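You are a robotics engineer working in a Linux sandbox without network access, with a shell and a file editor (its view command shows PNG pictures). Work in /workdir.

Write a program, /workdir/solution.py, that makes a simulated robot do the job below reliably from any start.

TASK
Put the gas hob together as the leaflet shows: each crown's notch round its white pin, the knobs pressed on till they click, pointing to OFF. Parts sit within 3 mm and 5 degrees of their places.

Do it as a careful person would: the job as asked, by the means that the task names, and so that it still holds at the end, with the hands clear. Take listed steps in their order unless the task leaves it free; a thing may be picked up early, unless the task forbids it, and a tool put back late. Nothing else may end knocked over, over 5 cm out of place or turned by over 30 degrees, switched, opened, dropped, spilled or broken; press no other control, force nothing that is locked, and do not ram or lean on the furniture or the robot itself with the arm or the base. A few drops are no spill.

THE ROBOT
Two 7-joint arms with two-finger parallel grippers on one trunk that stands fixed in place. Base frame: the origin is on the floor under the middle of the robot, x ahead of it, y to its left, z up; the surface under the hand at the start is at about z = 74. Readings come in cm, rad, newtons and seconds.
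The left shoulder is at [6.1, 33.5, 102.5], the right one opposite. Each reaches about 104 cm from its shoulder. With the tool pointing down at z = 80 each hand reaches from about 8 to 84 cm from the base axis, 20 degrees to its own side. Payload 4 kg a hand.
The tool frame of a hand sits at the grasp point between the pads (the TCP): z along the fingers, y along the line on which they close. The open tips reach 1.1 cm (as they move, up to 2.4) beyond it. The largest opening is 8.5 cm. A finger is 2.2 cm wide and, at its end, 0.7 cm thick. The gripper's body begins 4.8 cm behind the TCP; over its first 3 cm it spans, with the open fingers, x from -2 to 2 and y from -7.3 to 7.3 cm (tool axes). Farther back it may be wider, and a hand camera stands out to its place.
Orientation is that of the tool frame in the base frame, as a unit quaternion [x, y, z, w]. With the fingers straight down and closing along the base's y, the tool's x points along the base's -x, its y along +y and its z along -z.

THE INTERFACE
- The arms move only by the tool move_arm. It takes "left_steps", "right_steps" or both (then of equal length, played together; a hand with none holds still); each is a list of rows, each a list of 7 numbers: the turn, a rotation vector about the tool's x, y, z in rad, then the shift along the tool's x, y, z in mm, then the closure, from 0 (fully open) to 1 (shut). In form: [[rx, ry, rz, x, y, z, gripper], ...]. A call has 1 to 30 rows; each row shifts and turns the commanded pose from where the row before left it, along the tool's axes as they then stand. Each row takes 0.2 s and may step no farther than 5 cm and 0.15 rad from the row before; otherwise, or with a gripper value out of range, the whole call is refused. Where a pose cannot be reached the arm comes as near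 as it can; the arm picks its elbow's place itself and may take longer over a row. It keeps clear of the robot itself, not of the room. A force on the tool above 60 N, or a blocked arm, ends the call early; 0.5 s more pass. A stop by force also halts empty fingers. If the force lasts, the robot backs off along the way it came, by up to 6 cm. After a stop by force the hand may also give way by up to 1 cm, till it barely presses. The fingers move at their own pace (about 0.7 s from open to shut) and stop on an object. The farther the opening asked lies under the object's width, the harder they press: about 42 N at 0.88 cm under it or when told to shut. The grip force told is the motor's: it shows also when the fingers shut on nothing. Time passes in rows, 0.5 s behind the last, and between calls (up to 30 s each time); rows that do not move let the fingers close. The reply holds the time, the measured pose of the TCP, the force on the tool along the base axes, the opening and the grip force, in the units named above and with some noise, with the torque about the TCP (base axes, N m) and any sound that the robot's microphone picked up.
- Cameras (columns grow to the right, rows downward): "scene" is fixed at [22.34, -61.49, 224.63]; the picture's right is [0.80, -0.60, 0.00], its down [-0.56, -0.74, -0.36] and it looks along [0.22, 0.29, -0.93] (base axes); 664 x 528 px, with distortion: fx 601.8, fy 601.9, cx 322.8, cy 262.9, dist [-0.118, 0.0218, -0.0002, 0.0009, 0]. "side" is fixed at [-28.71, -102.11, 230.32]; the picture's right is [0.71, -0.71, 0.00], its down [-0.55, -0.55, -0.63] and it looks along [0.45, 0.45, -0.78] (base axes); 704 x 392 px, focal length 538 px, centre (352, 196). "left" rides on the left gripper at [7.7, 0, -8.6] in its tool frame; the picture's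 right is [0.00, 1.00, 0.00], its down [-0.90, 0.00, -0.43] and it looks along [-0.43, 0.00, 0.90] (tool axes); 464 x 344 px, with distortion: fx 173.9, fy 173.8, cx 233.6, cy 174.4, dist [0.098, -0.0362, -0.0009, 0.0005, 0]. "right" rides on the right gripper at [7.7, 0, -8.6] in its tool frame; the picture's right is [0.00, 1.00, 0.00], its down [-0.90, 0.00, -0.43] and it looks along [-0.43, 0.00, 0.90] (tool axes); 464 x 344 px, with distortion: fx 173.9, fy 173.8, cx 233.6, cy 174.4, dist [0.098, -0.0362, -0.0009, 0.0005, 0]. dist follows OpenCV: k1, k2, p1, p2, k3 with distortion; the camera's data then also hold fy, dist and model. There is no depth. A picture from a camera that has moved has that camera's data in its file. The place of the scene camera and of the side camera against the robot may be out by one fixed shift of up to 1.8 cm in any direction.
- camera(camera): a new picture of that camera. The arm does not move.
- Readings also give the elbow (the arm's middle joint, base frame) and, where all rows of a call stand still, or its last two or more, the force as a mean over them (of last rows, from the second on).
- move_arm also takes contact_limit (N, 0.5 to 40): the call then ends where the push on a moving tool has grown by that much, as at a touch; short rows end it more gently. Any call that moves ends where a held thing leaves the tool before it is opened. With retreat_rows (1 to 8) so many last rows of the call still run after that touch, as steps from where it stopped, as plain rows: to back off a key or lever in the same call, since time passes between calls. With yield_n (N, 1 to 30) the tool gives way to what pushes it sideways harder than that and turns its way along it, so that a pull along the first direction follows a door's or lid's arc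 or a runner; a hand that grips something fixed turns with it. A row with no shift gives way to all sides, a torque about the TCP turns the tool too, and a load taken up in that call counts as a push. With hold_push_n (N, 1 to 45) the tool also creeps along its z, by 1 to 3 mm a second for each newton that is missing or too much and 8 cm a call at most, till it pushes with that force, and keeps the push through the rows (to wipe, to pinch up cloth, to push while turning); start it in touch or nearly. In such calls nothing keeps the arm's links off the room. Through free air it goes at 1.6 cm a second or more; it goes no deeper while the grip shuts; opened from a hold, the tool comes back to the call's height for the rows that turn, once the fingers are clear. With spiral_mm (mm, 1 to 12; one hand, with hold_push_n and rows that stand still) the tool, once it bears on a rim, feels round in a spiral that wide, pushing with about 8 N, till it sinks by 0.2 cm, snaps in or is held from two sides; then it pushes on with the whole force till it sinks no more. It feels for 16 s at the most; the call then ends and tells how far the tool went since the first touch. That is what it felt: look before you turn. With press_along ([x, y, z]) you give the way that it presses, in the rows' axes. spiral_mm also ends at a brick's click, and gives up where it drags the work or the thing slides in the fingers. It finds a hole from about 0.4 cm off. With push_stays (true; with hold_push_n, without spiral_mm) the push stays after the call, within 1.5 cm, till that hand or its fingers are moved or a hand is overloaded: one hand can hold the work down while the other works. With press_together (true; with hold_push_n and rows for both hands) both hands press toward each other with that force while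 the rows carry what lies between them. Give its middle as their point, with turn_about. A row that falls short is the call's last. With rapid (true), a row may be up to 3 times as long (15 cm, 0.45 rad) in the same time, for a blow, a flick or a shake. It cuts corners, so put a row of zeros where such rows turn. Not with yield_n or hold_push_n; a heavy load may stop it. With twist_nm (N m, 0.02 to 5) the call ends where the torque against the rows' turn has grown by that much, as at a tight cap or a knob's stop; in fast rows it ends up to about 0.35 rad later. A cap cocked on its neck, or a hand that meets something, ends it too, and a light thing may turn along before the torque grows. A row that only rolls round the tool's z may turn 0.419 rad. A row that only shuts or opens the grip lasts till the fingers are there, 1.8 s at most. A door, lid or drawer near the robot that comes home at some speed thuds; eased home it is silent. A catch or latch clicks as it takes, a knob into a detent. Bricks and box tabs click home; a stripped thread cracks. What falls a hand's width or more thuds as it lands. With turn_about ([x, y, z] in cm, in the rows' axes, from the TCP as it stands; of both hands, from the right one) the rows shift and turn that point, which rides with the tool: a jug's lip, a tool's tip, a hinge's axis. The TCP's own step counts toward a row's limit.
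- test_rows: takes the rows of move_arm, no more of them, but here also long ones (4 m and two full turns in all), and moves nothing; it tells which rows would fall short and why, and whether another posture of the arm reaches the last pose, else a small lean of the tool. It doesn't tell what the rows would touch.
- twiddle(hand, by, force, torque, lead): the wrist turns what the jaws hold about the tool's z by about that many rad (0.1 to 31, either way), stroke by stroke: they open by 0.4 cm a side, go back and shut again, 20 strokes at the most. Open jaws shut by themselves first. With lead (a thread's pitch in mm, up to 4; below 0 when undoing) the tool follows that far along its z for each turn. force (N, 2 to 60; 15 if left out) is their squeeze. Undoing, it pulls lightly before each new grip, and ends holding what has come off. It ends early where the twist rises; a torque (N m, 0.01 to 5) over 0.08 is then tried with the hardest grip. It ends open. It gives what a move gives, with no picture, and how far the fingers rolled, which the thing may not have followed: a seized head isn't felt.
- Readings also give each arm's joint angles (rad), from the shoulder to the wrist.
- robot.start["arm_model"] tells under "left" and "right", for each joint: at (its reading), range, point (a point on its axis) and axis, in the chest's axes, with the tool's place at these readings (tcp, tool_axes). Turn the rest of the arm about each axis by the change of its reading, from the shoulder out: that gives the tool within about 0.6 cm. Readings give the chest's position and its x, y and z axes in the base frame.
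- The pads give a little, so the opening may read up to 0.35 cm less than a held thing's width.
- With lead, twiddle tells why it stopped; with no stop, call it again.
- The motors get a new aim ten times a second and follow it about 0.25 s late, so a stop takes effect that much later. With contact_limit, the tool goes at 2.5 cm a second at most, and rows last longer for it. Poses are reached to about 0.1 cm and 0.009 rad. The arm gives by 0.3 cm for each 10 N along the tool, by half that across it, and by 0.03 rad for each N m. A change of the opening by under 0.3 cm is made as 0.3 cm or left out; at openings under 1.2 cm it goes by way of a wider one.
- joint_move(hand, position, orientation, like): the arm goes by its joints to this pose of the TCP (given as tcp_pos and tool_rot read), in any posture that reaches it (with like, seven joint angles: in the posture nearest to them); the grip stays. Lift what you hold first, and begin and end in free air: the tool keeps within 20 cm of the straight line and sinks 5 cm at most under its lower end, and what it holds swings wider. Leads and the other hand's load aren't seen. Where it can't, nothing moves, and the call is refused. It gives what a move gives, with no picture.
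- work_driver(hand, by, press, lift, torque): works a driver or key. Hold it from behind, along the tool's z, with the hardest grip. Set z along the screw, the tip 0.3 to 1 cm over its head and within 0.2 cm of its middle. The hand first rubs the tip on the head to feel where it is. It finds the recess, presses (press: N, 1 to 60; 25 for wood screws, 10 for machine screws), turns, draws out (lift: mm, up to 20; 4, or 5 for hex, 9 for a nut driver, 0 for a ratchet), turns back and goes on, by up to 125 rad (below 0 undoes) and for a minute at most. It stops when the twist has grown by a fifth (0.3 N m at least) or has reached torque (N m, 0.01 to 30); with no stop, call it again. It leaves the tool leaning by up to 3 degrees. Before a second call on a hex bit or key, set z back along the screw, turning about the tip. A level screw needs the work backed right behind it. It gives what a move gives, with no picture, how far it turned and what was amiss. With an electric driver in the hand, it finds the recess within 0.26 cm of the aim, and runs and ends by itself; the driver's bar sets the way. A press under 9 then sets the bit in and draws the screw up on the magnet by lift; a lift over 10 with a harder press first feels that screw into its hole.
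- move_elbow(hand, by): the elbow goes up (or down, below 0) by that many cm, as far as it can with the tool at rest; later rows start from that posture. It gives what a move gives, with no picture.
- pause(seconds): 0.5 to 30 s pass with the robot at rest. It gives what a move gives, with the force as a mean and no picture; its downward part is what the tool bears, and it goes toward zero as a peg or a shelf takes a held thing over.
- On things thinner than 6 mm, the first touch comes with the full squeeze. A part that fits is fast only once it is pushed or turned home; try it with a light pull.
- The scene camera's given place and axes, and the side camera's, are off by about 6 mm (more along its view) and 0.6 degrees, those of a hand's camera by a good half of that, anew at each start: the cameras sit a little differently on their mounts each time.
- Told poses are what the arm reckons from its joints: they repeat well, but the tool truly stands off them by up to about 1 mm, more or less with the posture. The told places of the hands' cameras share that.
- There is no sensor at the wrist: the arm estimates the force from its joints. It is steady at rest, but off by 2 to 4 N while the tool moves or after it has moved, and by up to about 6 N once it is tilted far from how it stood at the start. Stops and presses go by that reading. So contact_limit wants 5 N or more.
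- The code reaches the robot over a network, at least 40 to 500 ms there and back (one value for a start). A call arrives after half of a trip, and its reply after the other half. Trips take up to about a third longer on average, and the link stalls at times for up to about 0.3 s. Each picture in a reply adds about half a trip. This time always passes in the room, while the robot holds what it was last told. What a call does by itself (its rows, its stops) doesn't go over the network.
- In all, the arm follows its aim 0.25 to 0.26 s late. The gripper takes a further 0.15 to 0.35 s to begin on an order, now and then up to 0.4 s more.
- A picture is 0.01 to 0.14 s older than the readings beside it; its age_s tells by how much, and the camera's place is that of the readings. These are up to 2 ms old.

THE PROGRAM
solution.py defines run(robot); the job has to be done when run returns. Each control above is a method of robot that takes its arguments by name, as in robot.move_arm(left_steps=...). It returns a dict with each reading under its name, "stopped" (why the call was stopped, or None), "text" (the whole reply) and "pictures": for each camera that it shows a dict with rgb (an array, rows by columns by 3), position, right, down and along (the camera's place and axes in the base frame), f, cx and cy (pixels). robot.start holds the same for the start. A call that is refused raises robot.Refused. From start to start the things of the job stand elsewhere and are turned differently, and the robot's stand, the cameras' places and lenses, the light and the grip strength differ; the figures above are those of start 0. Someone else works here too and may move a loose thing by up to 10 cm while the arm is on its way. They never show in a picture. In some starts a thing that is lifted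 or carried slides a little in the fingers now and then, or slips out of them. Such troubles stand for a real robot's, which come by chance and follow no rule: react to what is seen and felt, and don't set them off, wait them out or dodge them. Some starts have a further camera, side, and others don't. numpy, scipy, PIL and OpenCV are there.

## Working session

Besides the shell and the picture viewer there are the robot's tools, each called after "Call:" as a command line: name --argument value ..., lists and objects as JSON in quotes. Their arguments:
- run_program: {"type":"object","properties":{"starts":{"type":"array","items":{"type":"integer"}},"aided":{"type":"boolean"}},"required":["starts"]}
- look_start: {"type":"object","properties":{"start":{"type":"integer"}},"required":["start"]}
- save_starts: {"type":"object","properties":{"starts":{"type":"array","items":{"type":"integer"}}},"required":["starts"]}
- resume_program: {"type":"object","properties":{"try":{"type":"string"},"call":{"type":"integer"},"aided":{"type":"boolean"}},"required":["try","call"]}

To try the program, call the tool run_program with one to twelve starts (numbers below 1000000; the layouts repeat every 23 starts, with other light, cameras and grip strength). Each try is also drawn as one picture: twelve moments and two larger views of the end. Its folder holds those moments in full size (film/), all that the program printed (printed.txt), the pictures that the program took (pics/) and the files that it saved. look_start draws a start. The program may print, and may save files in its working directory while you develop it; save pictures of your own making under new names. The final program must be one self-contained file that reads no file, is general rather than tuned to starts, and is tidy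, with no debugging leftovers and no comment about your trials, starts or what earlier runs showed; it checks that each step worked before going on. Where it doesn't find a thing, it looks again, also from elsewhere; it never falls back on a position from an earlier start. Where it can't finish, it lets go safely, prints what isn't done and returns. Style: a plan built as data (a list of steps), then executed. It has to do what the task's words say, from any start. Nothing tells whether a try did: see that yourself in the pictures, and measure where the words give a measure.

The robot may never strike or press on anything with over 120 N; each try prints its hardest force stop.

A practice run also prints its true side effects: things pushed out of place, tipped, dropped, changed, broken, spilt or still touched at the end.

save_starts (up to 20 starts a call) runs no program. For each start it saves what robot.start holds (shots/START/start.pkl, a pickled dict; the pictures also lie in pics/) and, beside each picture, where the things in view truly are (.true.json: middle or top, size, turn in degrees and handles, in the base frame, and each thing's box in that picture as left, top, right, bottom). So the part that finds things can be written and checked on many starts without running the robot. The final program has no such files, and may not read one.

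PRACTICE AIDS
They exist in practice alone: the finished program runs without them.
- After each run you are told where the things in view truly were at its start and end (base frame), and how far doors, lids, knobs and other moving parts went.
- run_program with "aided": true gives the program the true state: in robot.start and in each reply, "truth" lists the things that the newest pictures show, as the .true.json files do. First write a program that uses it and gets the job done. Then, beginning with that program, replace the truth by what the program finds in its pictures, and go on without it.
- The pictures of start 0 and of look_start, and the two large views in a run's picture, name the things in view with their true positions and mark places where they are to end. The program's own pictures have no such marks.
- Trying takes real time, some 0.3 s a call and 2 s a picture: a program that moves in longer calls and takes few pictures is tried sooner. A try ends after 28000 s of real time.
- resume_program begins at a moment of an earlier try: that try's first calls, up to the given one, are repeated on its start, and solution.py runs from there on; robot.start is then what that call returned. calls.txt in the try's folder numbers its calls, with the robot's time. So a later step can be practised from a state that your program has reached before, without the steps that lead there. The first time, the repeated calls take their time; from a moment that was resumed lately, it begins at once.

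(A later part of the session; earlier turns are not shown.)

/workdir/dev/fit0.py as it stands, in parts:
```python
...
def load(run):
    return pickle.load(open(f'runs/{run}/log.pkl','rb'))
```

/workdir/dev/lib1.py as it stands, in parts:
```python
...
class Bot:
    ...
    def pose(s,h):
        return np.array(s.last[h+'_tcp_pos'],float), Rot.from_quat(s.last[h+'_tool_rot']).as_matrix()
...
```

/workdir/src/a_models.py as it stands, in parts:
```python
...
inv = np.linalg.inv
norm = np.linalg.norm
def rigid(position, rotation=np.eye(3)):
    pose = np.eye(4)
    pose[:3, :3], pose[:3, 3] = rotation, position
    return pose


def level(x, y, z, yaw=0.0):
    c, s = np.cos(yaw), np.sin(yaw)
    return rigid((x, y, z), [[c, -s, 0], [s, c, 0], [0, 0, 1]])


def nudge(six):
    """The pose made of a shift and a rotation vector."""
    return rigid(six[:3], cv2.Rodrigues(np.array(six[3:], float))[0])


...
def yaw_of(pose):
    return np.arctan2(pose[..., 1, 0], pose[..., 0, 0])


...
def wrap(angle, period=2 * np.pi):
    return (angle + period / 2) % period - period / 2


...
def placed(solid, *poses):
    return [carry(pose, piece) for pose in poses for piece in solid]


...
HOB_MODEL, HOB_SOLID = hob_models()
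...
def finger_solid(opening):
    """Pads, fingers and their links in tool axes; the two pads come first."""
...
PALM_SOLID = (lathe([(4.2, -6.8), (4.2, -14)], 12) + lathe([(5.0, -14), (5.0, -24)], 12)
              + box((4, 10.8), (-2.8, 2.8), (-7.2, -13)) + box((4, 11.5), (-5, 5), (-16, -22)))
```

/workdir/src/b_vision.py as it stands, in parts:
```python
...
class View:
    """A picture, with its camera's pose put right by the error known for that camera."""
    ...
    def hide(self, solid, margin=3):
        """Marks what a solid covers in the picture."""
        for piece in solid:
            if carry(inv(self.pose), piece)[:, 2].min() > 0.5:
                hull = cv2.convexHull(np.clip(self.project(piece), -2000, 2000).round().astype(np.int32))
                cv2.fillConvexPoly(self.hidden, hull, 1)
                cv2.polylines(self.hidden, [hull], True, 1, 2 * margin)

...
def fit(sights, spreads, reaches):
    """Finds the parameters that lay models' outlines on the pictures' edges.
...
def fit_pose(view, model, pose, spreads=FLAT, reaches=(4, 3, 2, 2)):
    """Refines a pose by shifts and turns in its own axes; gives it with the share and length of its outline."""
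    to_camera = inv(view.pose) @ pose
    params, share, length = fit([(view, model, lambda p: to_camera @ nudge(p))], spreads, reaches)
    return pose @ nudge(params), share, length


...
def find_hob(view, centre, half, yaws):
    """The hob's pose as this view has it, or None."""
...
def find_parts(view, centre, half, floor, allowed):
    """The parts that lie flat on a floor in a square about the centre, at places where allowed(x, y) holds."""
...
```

View /workdir/dev/a.png

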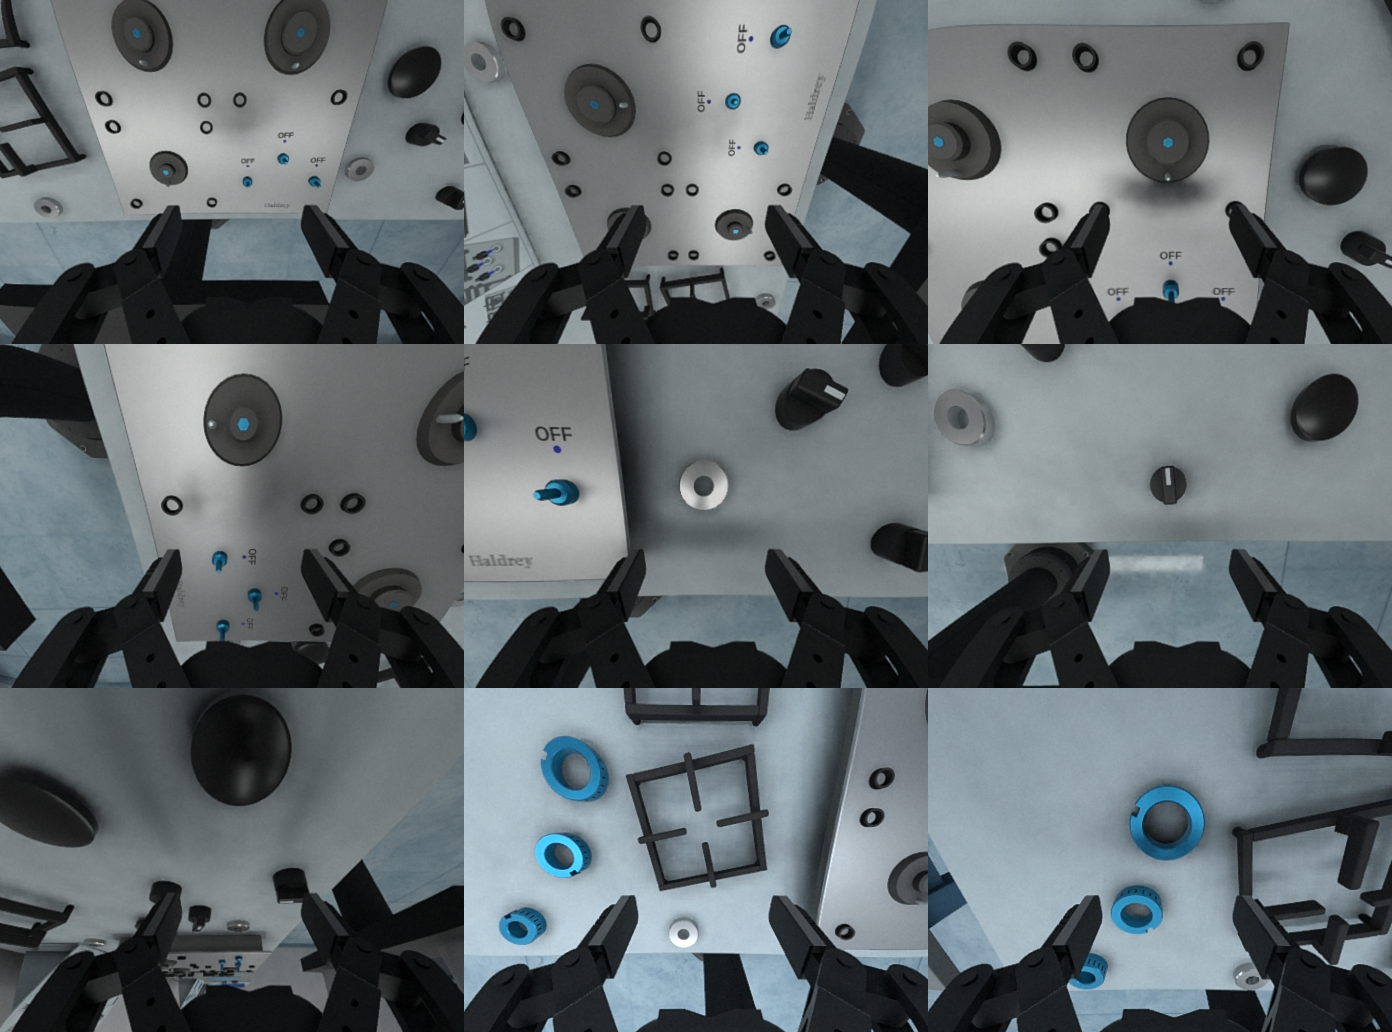

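```bash
cd /workdir; cat dev/lay.py | head -40; python3 - <<'E'
import pickle,json
d=pickle.load(open('shots/0/start.pkl','rb'))
print(d.keys())
print(json.dumps(d['arm_model'])[:2600])
E
```

```text
import pickle, json, glob, numpy as np, cv2
tiles=[]
for s in range(23):
    T={}
    for c in ['scene','side','left','right']:
        try: t=json.load(open(f'shots/{s}/pics/000_{c}.true.json'))['things']
        except: continue
        for x in t: T[(x['name'],tuple(x['centre']))]=x
    im=np.full((220,400,3),255,np.uint8)
    k=2.6
    P=lambda x,y:(int(200-(y+10)*k),int(220-(x-30)*k))
    for x in T.values():
        c=x['centre'];n=x['name']
        if n in('pan support','gas hob'):
            a=np.radians(x['yaw']);R=np.array([[np.cos(a),-np.sin(a)],[np.sin(a),np.cos(a)]])
            pts=[P(*(c[:2]+R@np.array([i*x['size'][0]/2,j*x['size'][1]/2]))) for i,j in((1,1),(1,-1),(-1,-1),(-1,1))]
            cv2.polylines(im,[np.array(pts)],True,(0,0,0),1)
        else:
            col=(0,160,255) if 'crown' in n else (0,0,0) if 'cap' in n else (160,160,160) if 'bezel' in n else (255,0,0)
            cv2.circle(im,P(*c[:2]),int(x['size'][0]/2*k),col,-1)
    cv2.line(im,P(30,0),P(36,0),(0,0,255),2)
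    cv2.putText(im,f'{s} n={len(T)}',(5,20),0,.6,(0,0,255),1)
    cv2.rectangle(im,(0,0),(399,219),(0,0,0))
    tiles.append(im)
    print(s,[(x['name'][:12],x['centre'][:2]) for x in T.values() if x['centre'][0]>88 or x['tilt']>0])
tiles.append(tiles[0]*0)
cv2.imwrite('dev/lay.png',np.vstack([np.hstack(tiles[4*i:4*i+4]) for i in range(6)]))
dict_keys(['stopped', 'text', 't', 'left_tcp_pos', 'left_tool_rot', 'left_wrist_force', 'left_moment', 'left_opening', 'left_grip_force', 'left_joint angles', 'left_elbow', 'right_tcp_pos', 'right_tool_rot', 'right_wrist_force', 'right_moment', 'right_opening', 'right_grip_force', 'right_joint angles', 'right_elbow', 'chest position', 'chest axes', 'pictures', 'arm_model'])
{"left": {"at": [0.18221, 0.37943, -0.51557, 1.36747, 0.18553, 1.44304, 2.45149], "range": [[-3.05433, 3.05433], [-2.19911, 2.19911], [-3.05433, 3.05433], [0.03491, 2.53073], [-3.05433, 3.05433], [-2.04204, 2.04204], [-3.05433, 3.05433]], "point": [[6.0, 33.0, -12.84], [6.1, 33.53, 0.0], [13.88, 32.74, 19.54], [21.15, 30.84, 39.2], [36.7, 17.18, 36.65], [44.78, 10.47, 35.29], [44.77, 10.47, 18.55]], "axis": [[0.0, 0.0, -1.0], [0.1812, 0.9834, 0.0], [0.3642, -0.0671, 0.9289], [0.608, 0.7726, -0.1826], [0.7645, -0.6318, -0.128], [0.6371, 0.7708, 0.0003], [-0.0002, 0.0006, -1.0]], "slides": [false, false, false, false, false, false, false], "tcp": [44.77, 10.47, 4.34], "tool_axes": [[-1.0, 0.0007, 0.0002], [0.0007, 1.0, 0.0006], [-0.0002, 0.0006, -1.0]]}, "right": {"at": [-0.58573, 0.61907, -1.25018, 1.60343, 0.59847, 1.35891, 2.40157], "range": [[-3.05433, 3.05433], [-2.19911, 2.19911], [-3.05433, 3.05433], [0.03491, 2.53073], [-3.05433, 3.05433], [-2.04204, 2.04204], [-3.05433, 3.05433]], "point": [[6.0, -33.0, -12.84], [5.7, -33.45, 0.0], [15.52, -40.73, 17.13], [25.39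, -47.04, 34.62], [40.15, -32.86, 30.61], [47.79, -25.87, 28.39], [47.8, -25.84, 11.65]], "axis": [[0.0, 0.0, 1.0], [0.5528, 0.8333, 0.0], [-0.4835, 0.3208, -0.8145], [-0.4699, 0.6899, 0.5506], [-0.7224, -0.659, 0.2093], [-0.674, 0.7387, -0.0003], [-0.001, -0.0005, 1.0]], "slides": [false, false, false, false, false, false, false], "tcp": [47.81, -25.84, -2.56], "tool_axes": [[-1.0, 0.0004, -0.001], [0.0004, 1.0, 0.0005], [0.001, 0.0005, -1.0]]}}
```

View /workdir/dev/lay.png

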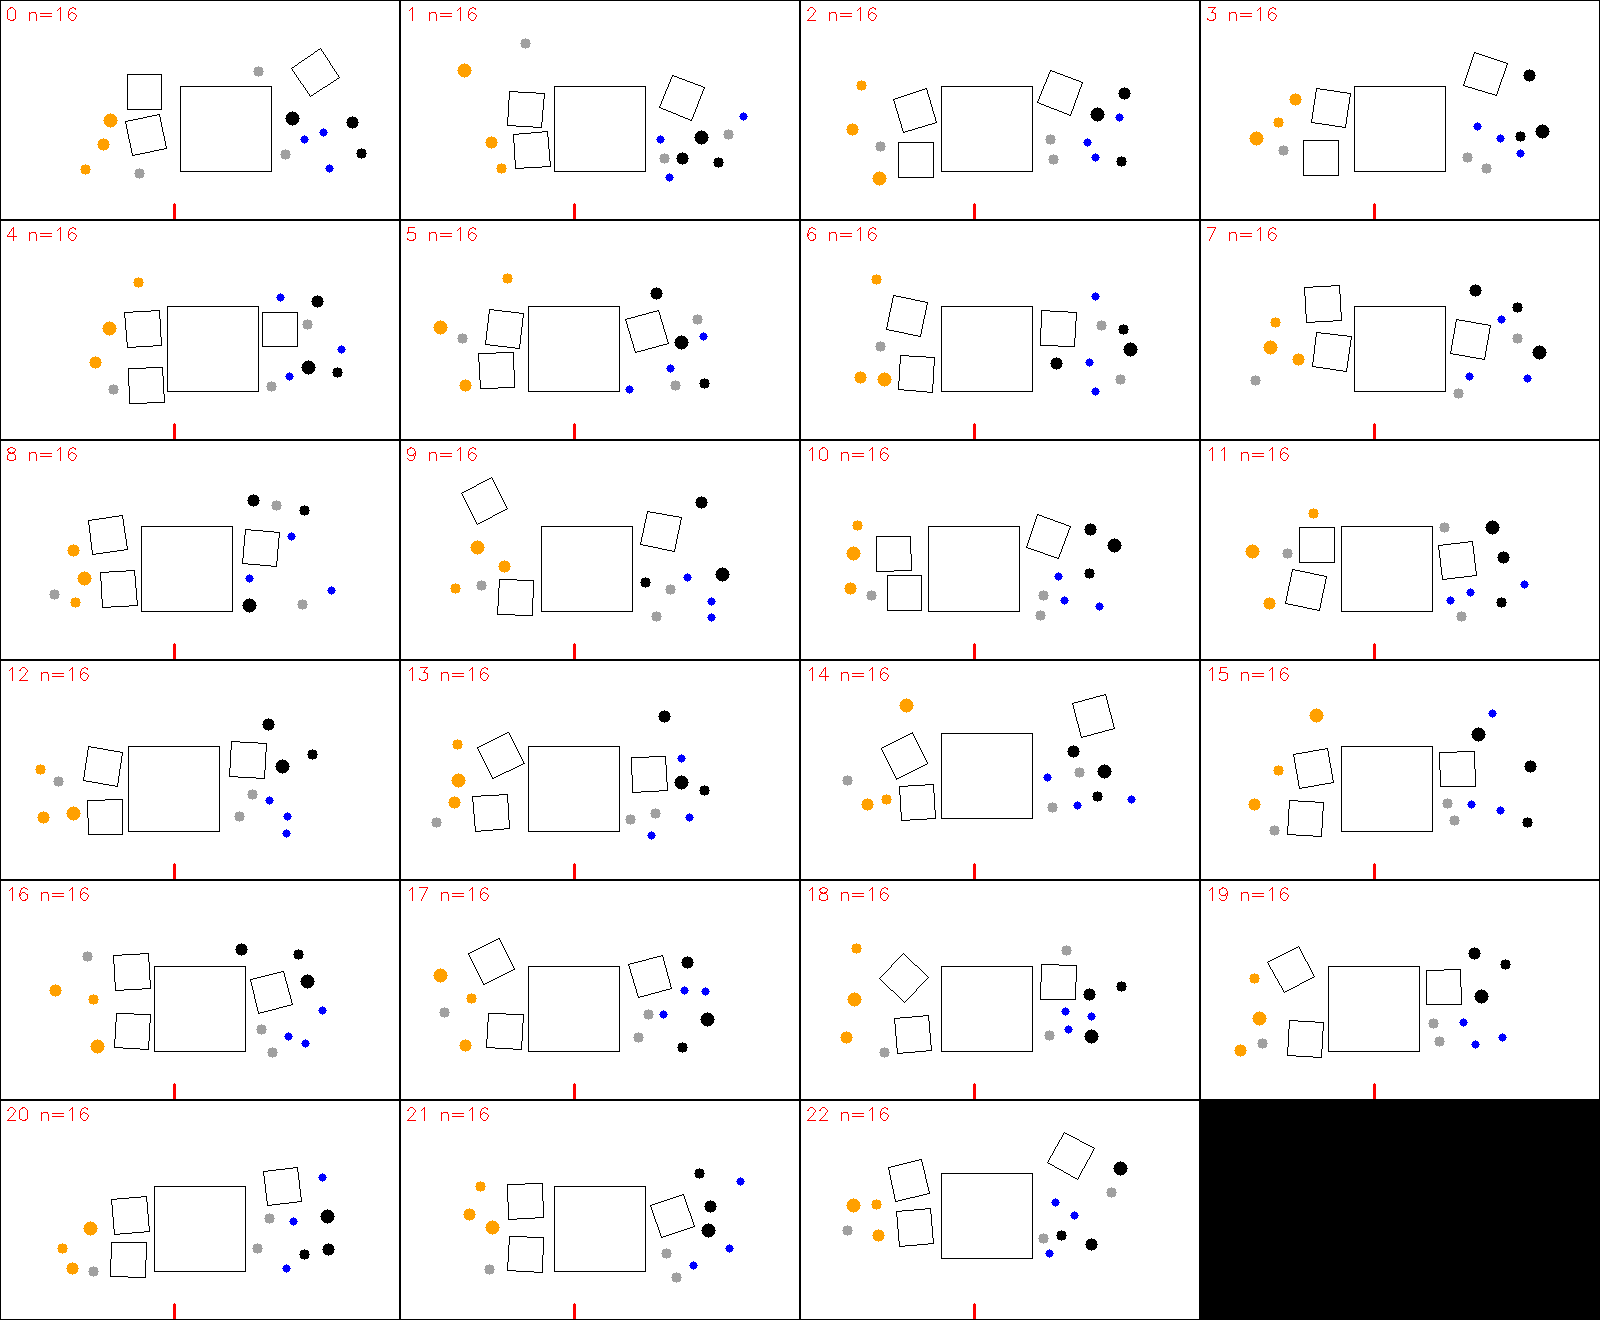

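```bash
cd /workdir; cat >> src/b_vision.py <<'E'


def calibrate(views, hob):
    """From views taken with the hand turned differently: its camera's error, the hob's pose and the fit's share."""
    def sight(view):
        return view, HOB_MODEL, lambda p: inv(view.told @ nudge(p[:6])) @ hob @ nudge(p[6:])

    spreads = (0.6, 0.6, 0.6, 0.01, 0.01, 0.01, 1, 1, 0.1, 0.001, 0.001, 0.03)
    params, share, _ = fit([sight(view) for view in views], spreads, (10, 8, 5, 3, 2, 2))
    return params[:6], hob @ nudge(params[6:]), share
E
cat src/a_models.py src/b_vision.py > dev/sol.py; cat > dev/t_hand.py <<'E'
from sol import *
import pickle,time
np.set_printoptions(precision=3,suppress=True,linewidth=200)
L=pickle.load(open('runs/006_start0/log.pkl','rb'))
d=pickle.load(open('shots/0/start.pkl','rb'))
def tp(r,h): return rigid(r[h+'_tcp_pos'],Rotation.from_quat(r[h+'_tool_rot']).as_matrix())
M={h:inv(tp(d,h))@View(d['pictures'][h]).told for h in('left','right')}
print(M['left'],M['right'])
def view(i,err=np.zeros(6),m=3):
    n,h,r,p,t=L[i];v=View(p,err);T=v.told@inv(M[h]);v.hide(placed(finger_solid(r[h+'_opening'])+PALM_SOLID,T),m);return v
for i in range(2,8):
    t0=time.time();h=find_hob(view(i,m=10),(66.5,-21.5),26,np.arange(-0.1,0.11,0.05))
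    print(i,None if h is None else (h[:3,3],yaw_of(h)),time.time()-t0)
h0=find_hob(view(2,m=10),(66.5,-21.5),26,np.arange(-0.1,0.11,0.05))
for S in ((2,3,4),(2,3,4,7),(3,4,7),(2,3,4,5,6,7),(2,3,4,7,8,12)):
    t0=time.time();e,H,s=calibrate([view(i,m=10) for i in S],level(*h0[:2,3],78,yaw_of(h0)))
    print(S,e,H[:3,3],yaw_of(H),s,time.time()-t0)
for i in range(2,16):
    p,s,l=fit_pose(view(i,e),HOB_MODEL,H,(0.3,0.3,0.1,1e-3,1e-3,0.01),(3,2,2));print(i,(inv(H)@p)[:3,3],yaw_of(p).round(4),round(s,2),l)
NM={'knob bezel':'bezel','hob knob':'knob'}
for i in (16,17,19,20,26,27,30,31,32):
    v=view(i,e if L[i][1]=='right' else np.array([-.51,.11,.62,0,0,0]));t0=time.time()
    P=find_parts(v,v.pose[:2,3]-(2,0),20,74,lambda x,y:x>44 and not(abs(x-65)<17 and abs(y+20)<18))
    print(i,L[i][0],round(time.time()-t0,2))
    for p in P:
        x=min(L[i][4],key=lambda x:norm(np.array(x['centre'][:2])-p.pose[:2,3]))
        off={'crown':-90,'knob':90}.get(p.kind.family,0)
        print('   ',p.kind.name,'|',x['name'],p.pose[:2,3]-x['centre'][:2],round(p.share,2),np.degrees(wrap(yaw_of(p.pose)-np.radians(x['yaw']+off),p.kind.period)).round(1) if p.kind.period else '')
E
python3 dev/t_hand.py
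```

```text
[[-0.001 -0.903 -0.429  7.71 ]
 [ 1.    -0.001 -0.001 -0.18 ]
 [ 0.    -0.429  0.903 -8.6  ]
 [ 0.     0.     0.     1.   ]] [[-0.001 -0.904 -0.428  7.633]
 [ 1.    -0.001 -0.001 -0.02 ]
 [ 0.    -0.428  0.904 -8.605]
 [ 0.     0.     0.     1.   ]]
2 (array([ 64.76 , -20.485,  77.669]), np.float64(0.003584084059109883)) 0.07931900024414062
3 (array([ 65.502, -20.216,  77.659]), np.float64(0.004365808265568071)) 0.07613945007324219
4 (array([ 64.528, -19.761,  77.663]), np.float64(0.0029045869899395615)) 0.07527637481689453
5 (array([ 64.746, -19.553,  77.691]), np.float64(0.0037987297921040423)) 0.07993030548095703
6 (array([ 64.496, -19.865,  77.653]), np.float64(0.004067416468283413)) 0.07658576965332031
7 (array([ 64.918, -20.527,  77.636]), np.float64(0.003943052379293875)) 0.08131885528564453
(2, 3, 4) [-0.502 -0.016 -0.379  0.002  0.001 -0.001] [ 65.005 -19.988  77.989] 0.004962239339334269 0.9873866771777691 0.23231840133666992
(2, 3, 4, 7) [-0.46  -0.027 -0.343  0.003 -0.002  0.004] [ 65.016 -20.007  77.952] -0.0005905073633908453 0.9668141592920354 0.32422685623168945
(3, 4, 7) [-0.456 -0.039 -0.325  0.002 -0.002  0.005] [ 65.022 -20.008  77.929] -0.0012566270787840136 0.9600570613409415 0.2435462474822998
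(2, 3, 4, 5, 6, 7) [-0.462 -0.032 -0.34   0.003 -0.002  0.005] [ 65.02  -20.01   77.953] -0.0011632191547941834 0.9749668120614451 0.45575523376464844
(2, 3, 4, 7, 8, 12) [-0.469 -0.051 -0.364  0.001 -0.002  0.004] [ 65.01  -20.014  77.973] -0.0009155128472374118 0.9499126383226558 0.40882015228271484
2 [-0.006 -0.004 -0.004] -0.0012 0.99 808
3 [ 0.011  0.013 -0.011] -0.0003 0.99 894
4 [ 0.019  0.008 -0.015] -0.0017 0.98 914
5 [ 0.026 -0.005  0.014] -0.0009 0.98 893
6 [-0.005  0.01   0.022] -0.0006 0.99 856
7 [0.002 0.004 0.003] -0.0006 0.93 1085
8 [-0.005 -0.02   0.032] -0.0007 0.85 826
9 [-0.005 -0.001  0.037] -0.0002 0.88 794
10 [-0.026 -0.02  -0.01 ] -0.0006 0.97 529
11 [-0.012 -0.025  0.011] -0.0015 0.98 505
12 [-0.008 -0.005  0.   ] -0.0011 0.99 787
13 [0.027 0.008 0.02 ] -0.0002 0.88 968
14 [ 0.009  0.014 -0.001] -0.0021 0.88 951
15 [ 0.021 -0.012  0.   ] -0.0016 0.86 751
16 bezel 0.14
    bezel | knob bezel [-0.006  0.011] 0.99 
    knob | hob knob [-0.041 -0.032] 0.98 0.3
    knob | hob knob [-0.041 -0.046] 0.8 140.4
17 knob 0.13
    small cap | small burner cap [ 0.03  -0.075] 0.98 
    knob | hob knob [-0.047 -0.048] 0.98 0.7
    bezel | knob bezel [-0.013  0.002] 0.84 
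19 capside 0.16
    knob | hob knob [-0.001  0.006] 0.64 117.6
    small cap | small burner cap [0.044 0.041] 0.63 
    large cap | medium burner cap [-0.02  -0.294] 0.55 
20 cap 0.16
    small cap | small burner cap [ 0.015 -0.047] 1.0 
    knob | hob knob [-0.04  -0.038] 1.0 1.0
26 support 0.34
    pan support | pan support [-0.132 -0.012] 1.0 0.1
    bezel | knob bezel [-0.214  0.061] 1.0 
    pan support | pan support [-0.169 -0.001] 0.92 -0.4
    medium crown | medium burner crown [-0.182  0.05 ] 0.82 -1.4
    large crown | large burner crown [-0.184  0.021] 0.79 0.2
27 support 0.2
    pan support | pan support [-0.206 -0.232] 1.0 0.1
    pan support | pan support [-0.228 -0.212] 0.97 -0.5
    bezel | knob bezel [-0.313 -0.189] 0.88 
30 crownL 0.36
    large crown | large burner crown [-0.19  0.02] 0.86 1.0
    medium crown | medium burner crown [-0.211  0.05 ] 0.79 -0.4
31 crownM 0.18
    medium crown | medium burner crown [-0.2    0.036] 0.82 -0.8
    bezel | knob bezel [-0.271 -0.114] 0.73 
    large crown | small burner crown [ 9.081 13.812] 0.65 -105.1
32 crownS 0.22
    small crown | small burner crown [-0.109  0.035] 0.85 -0.5
```

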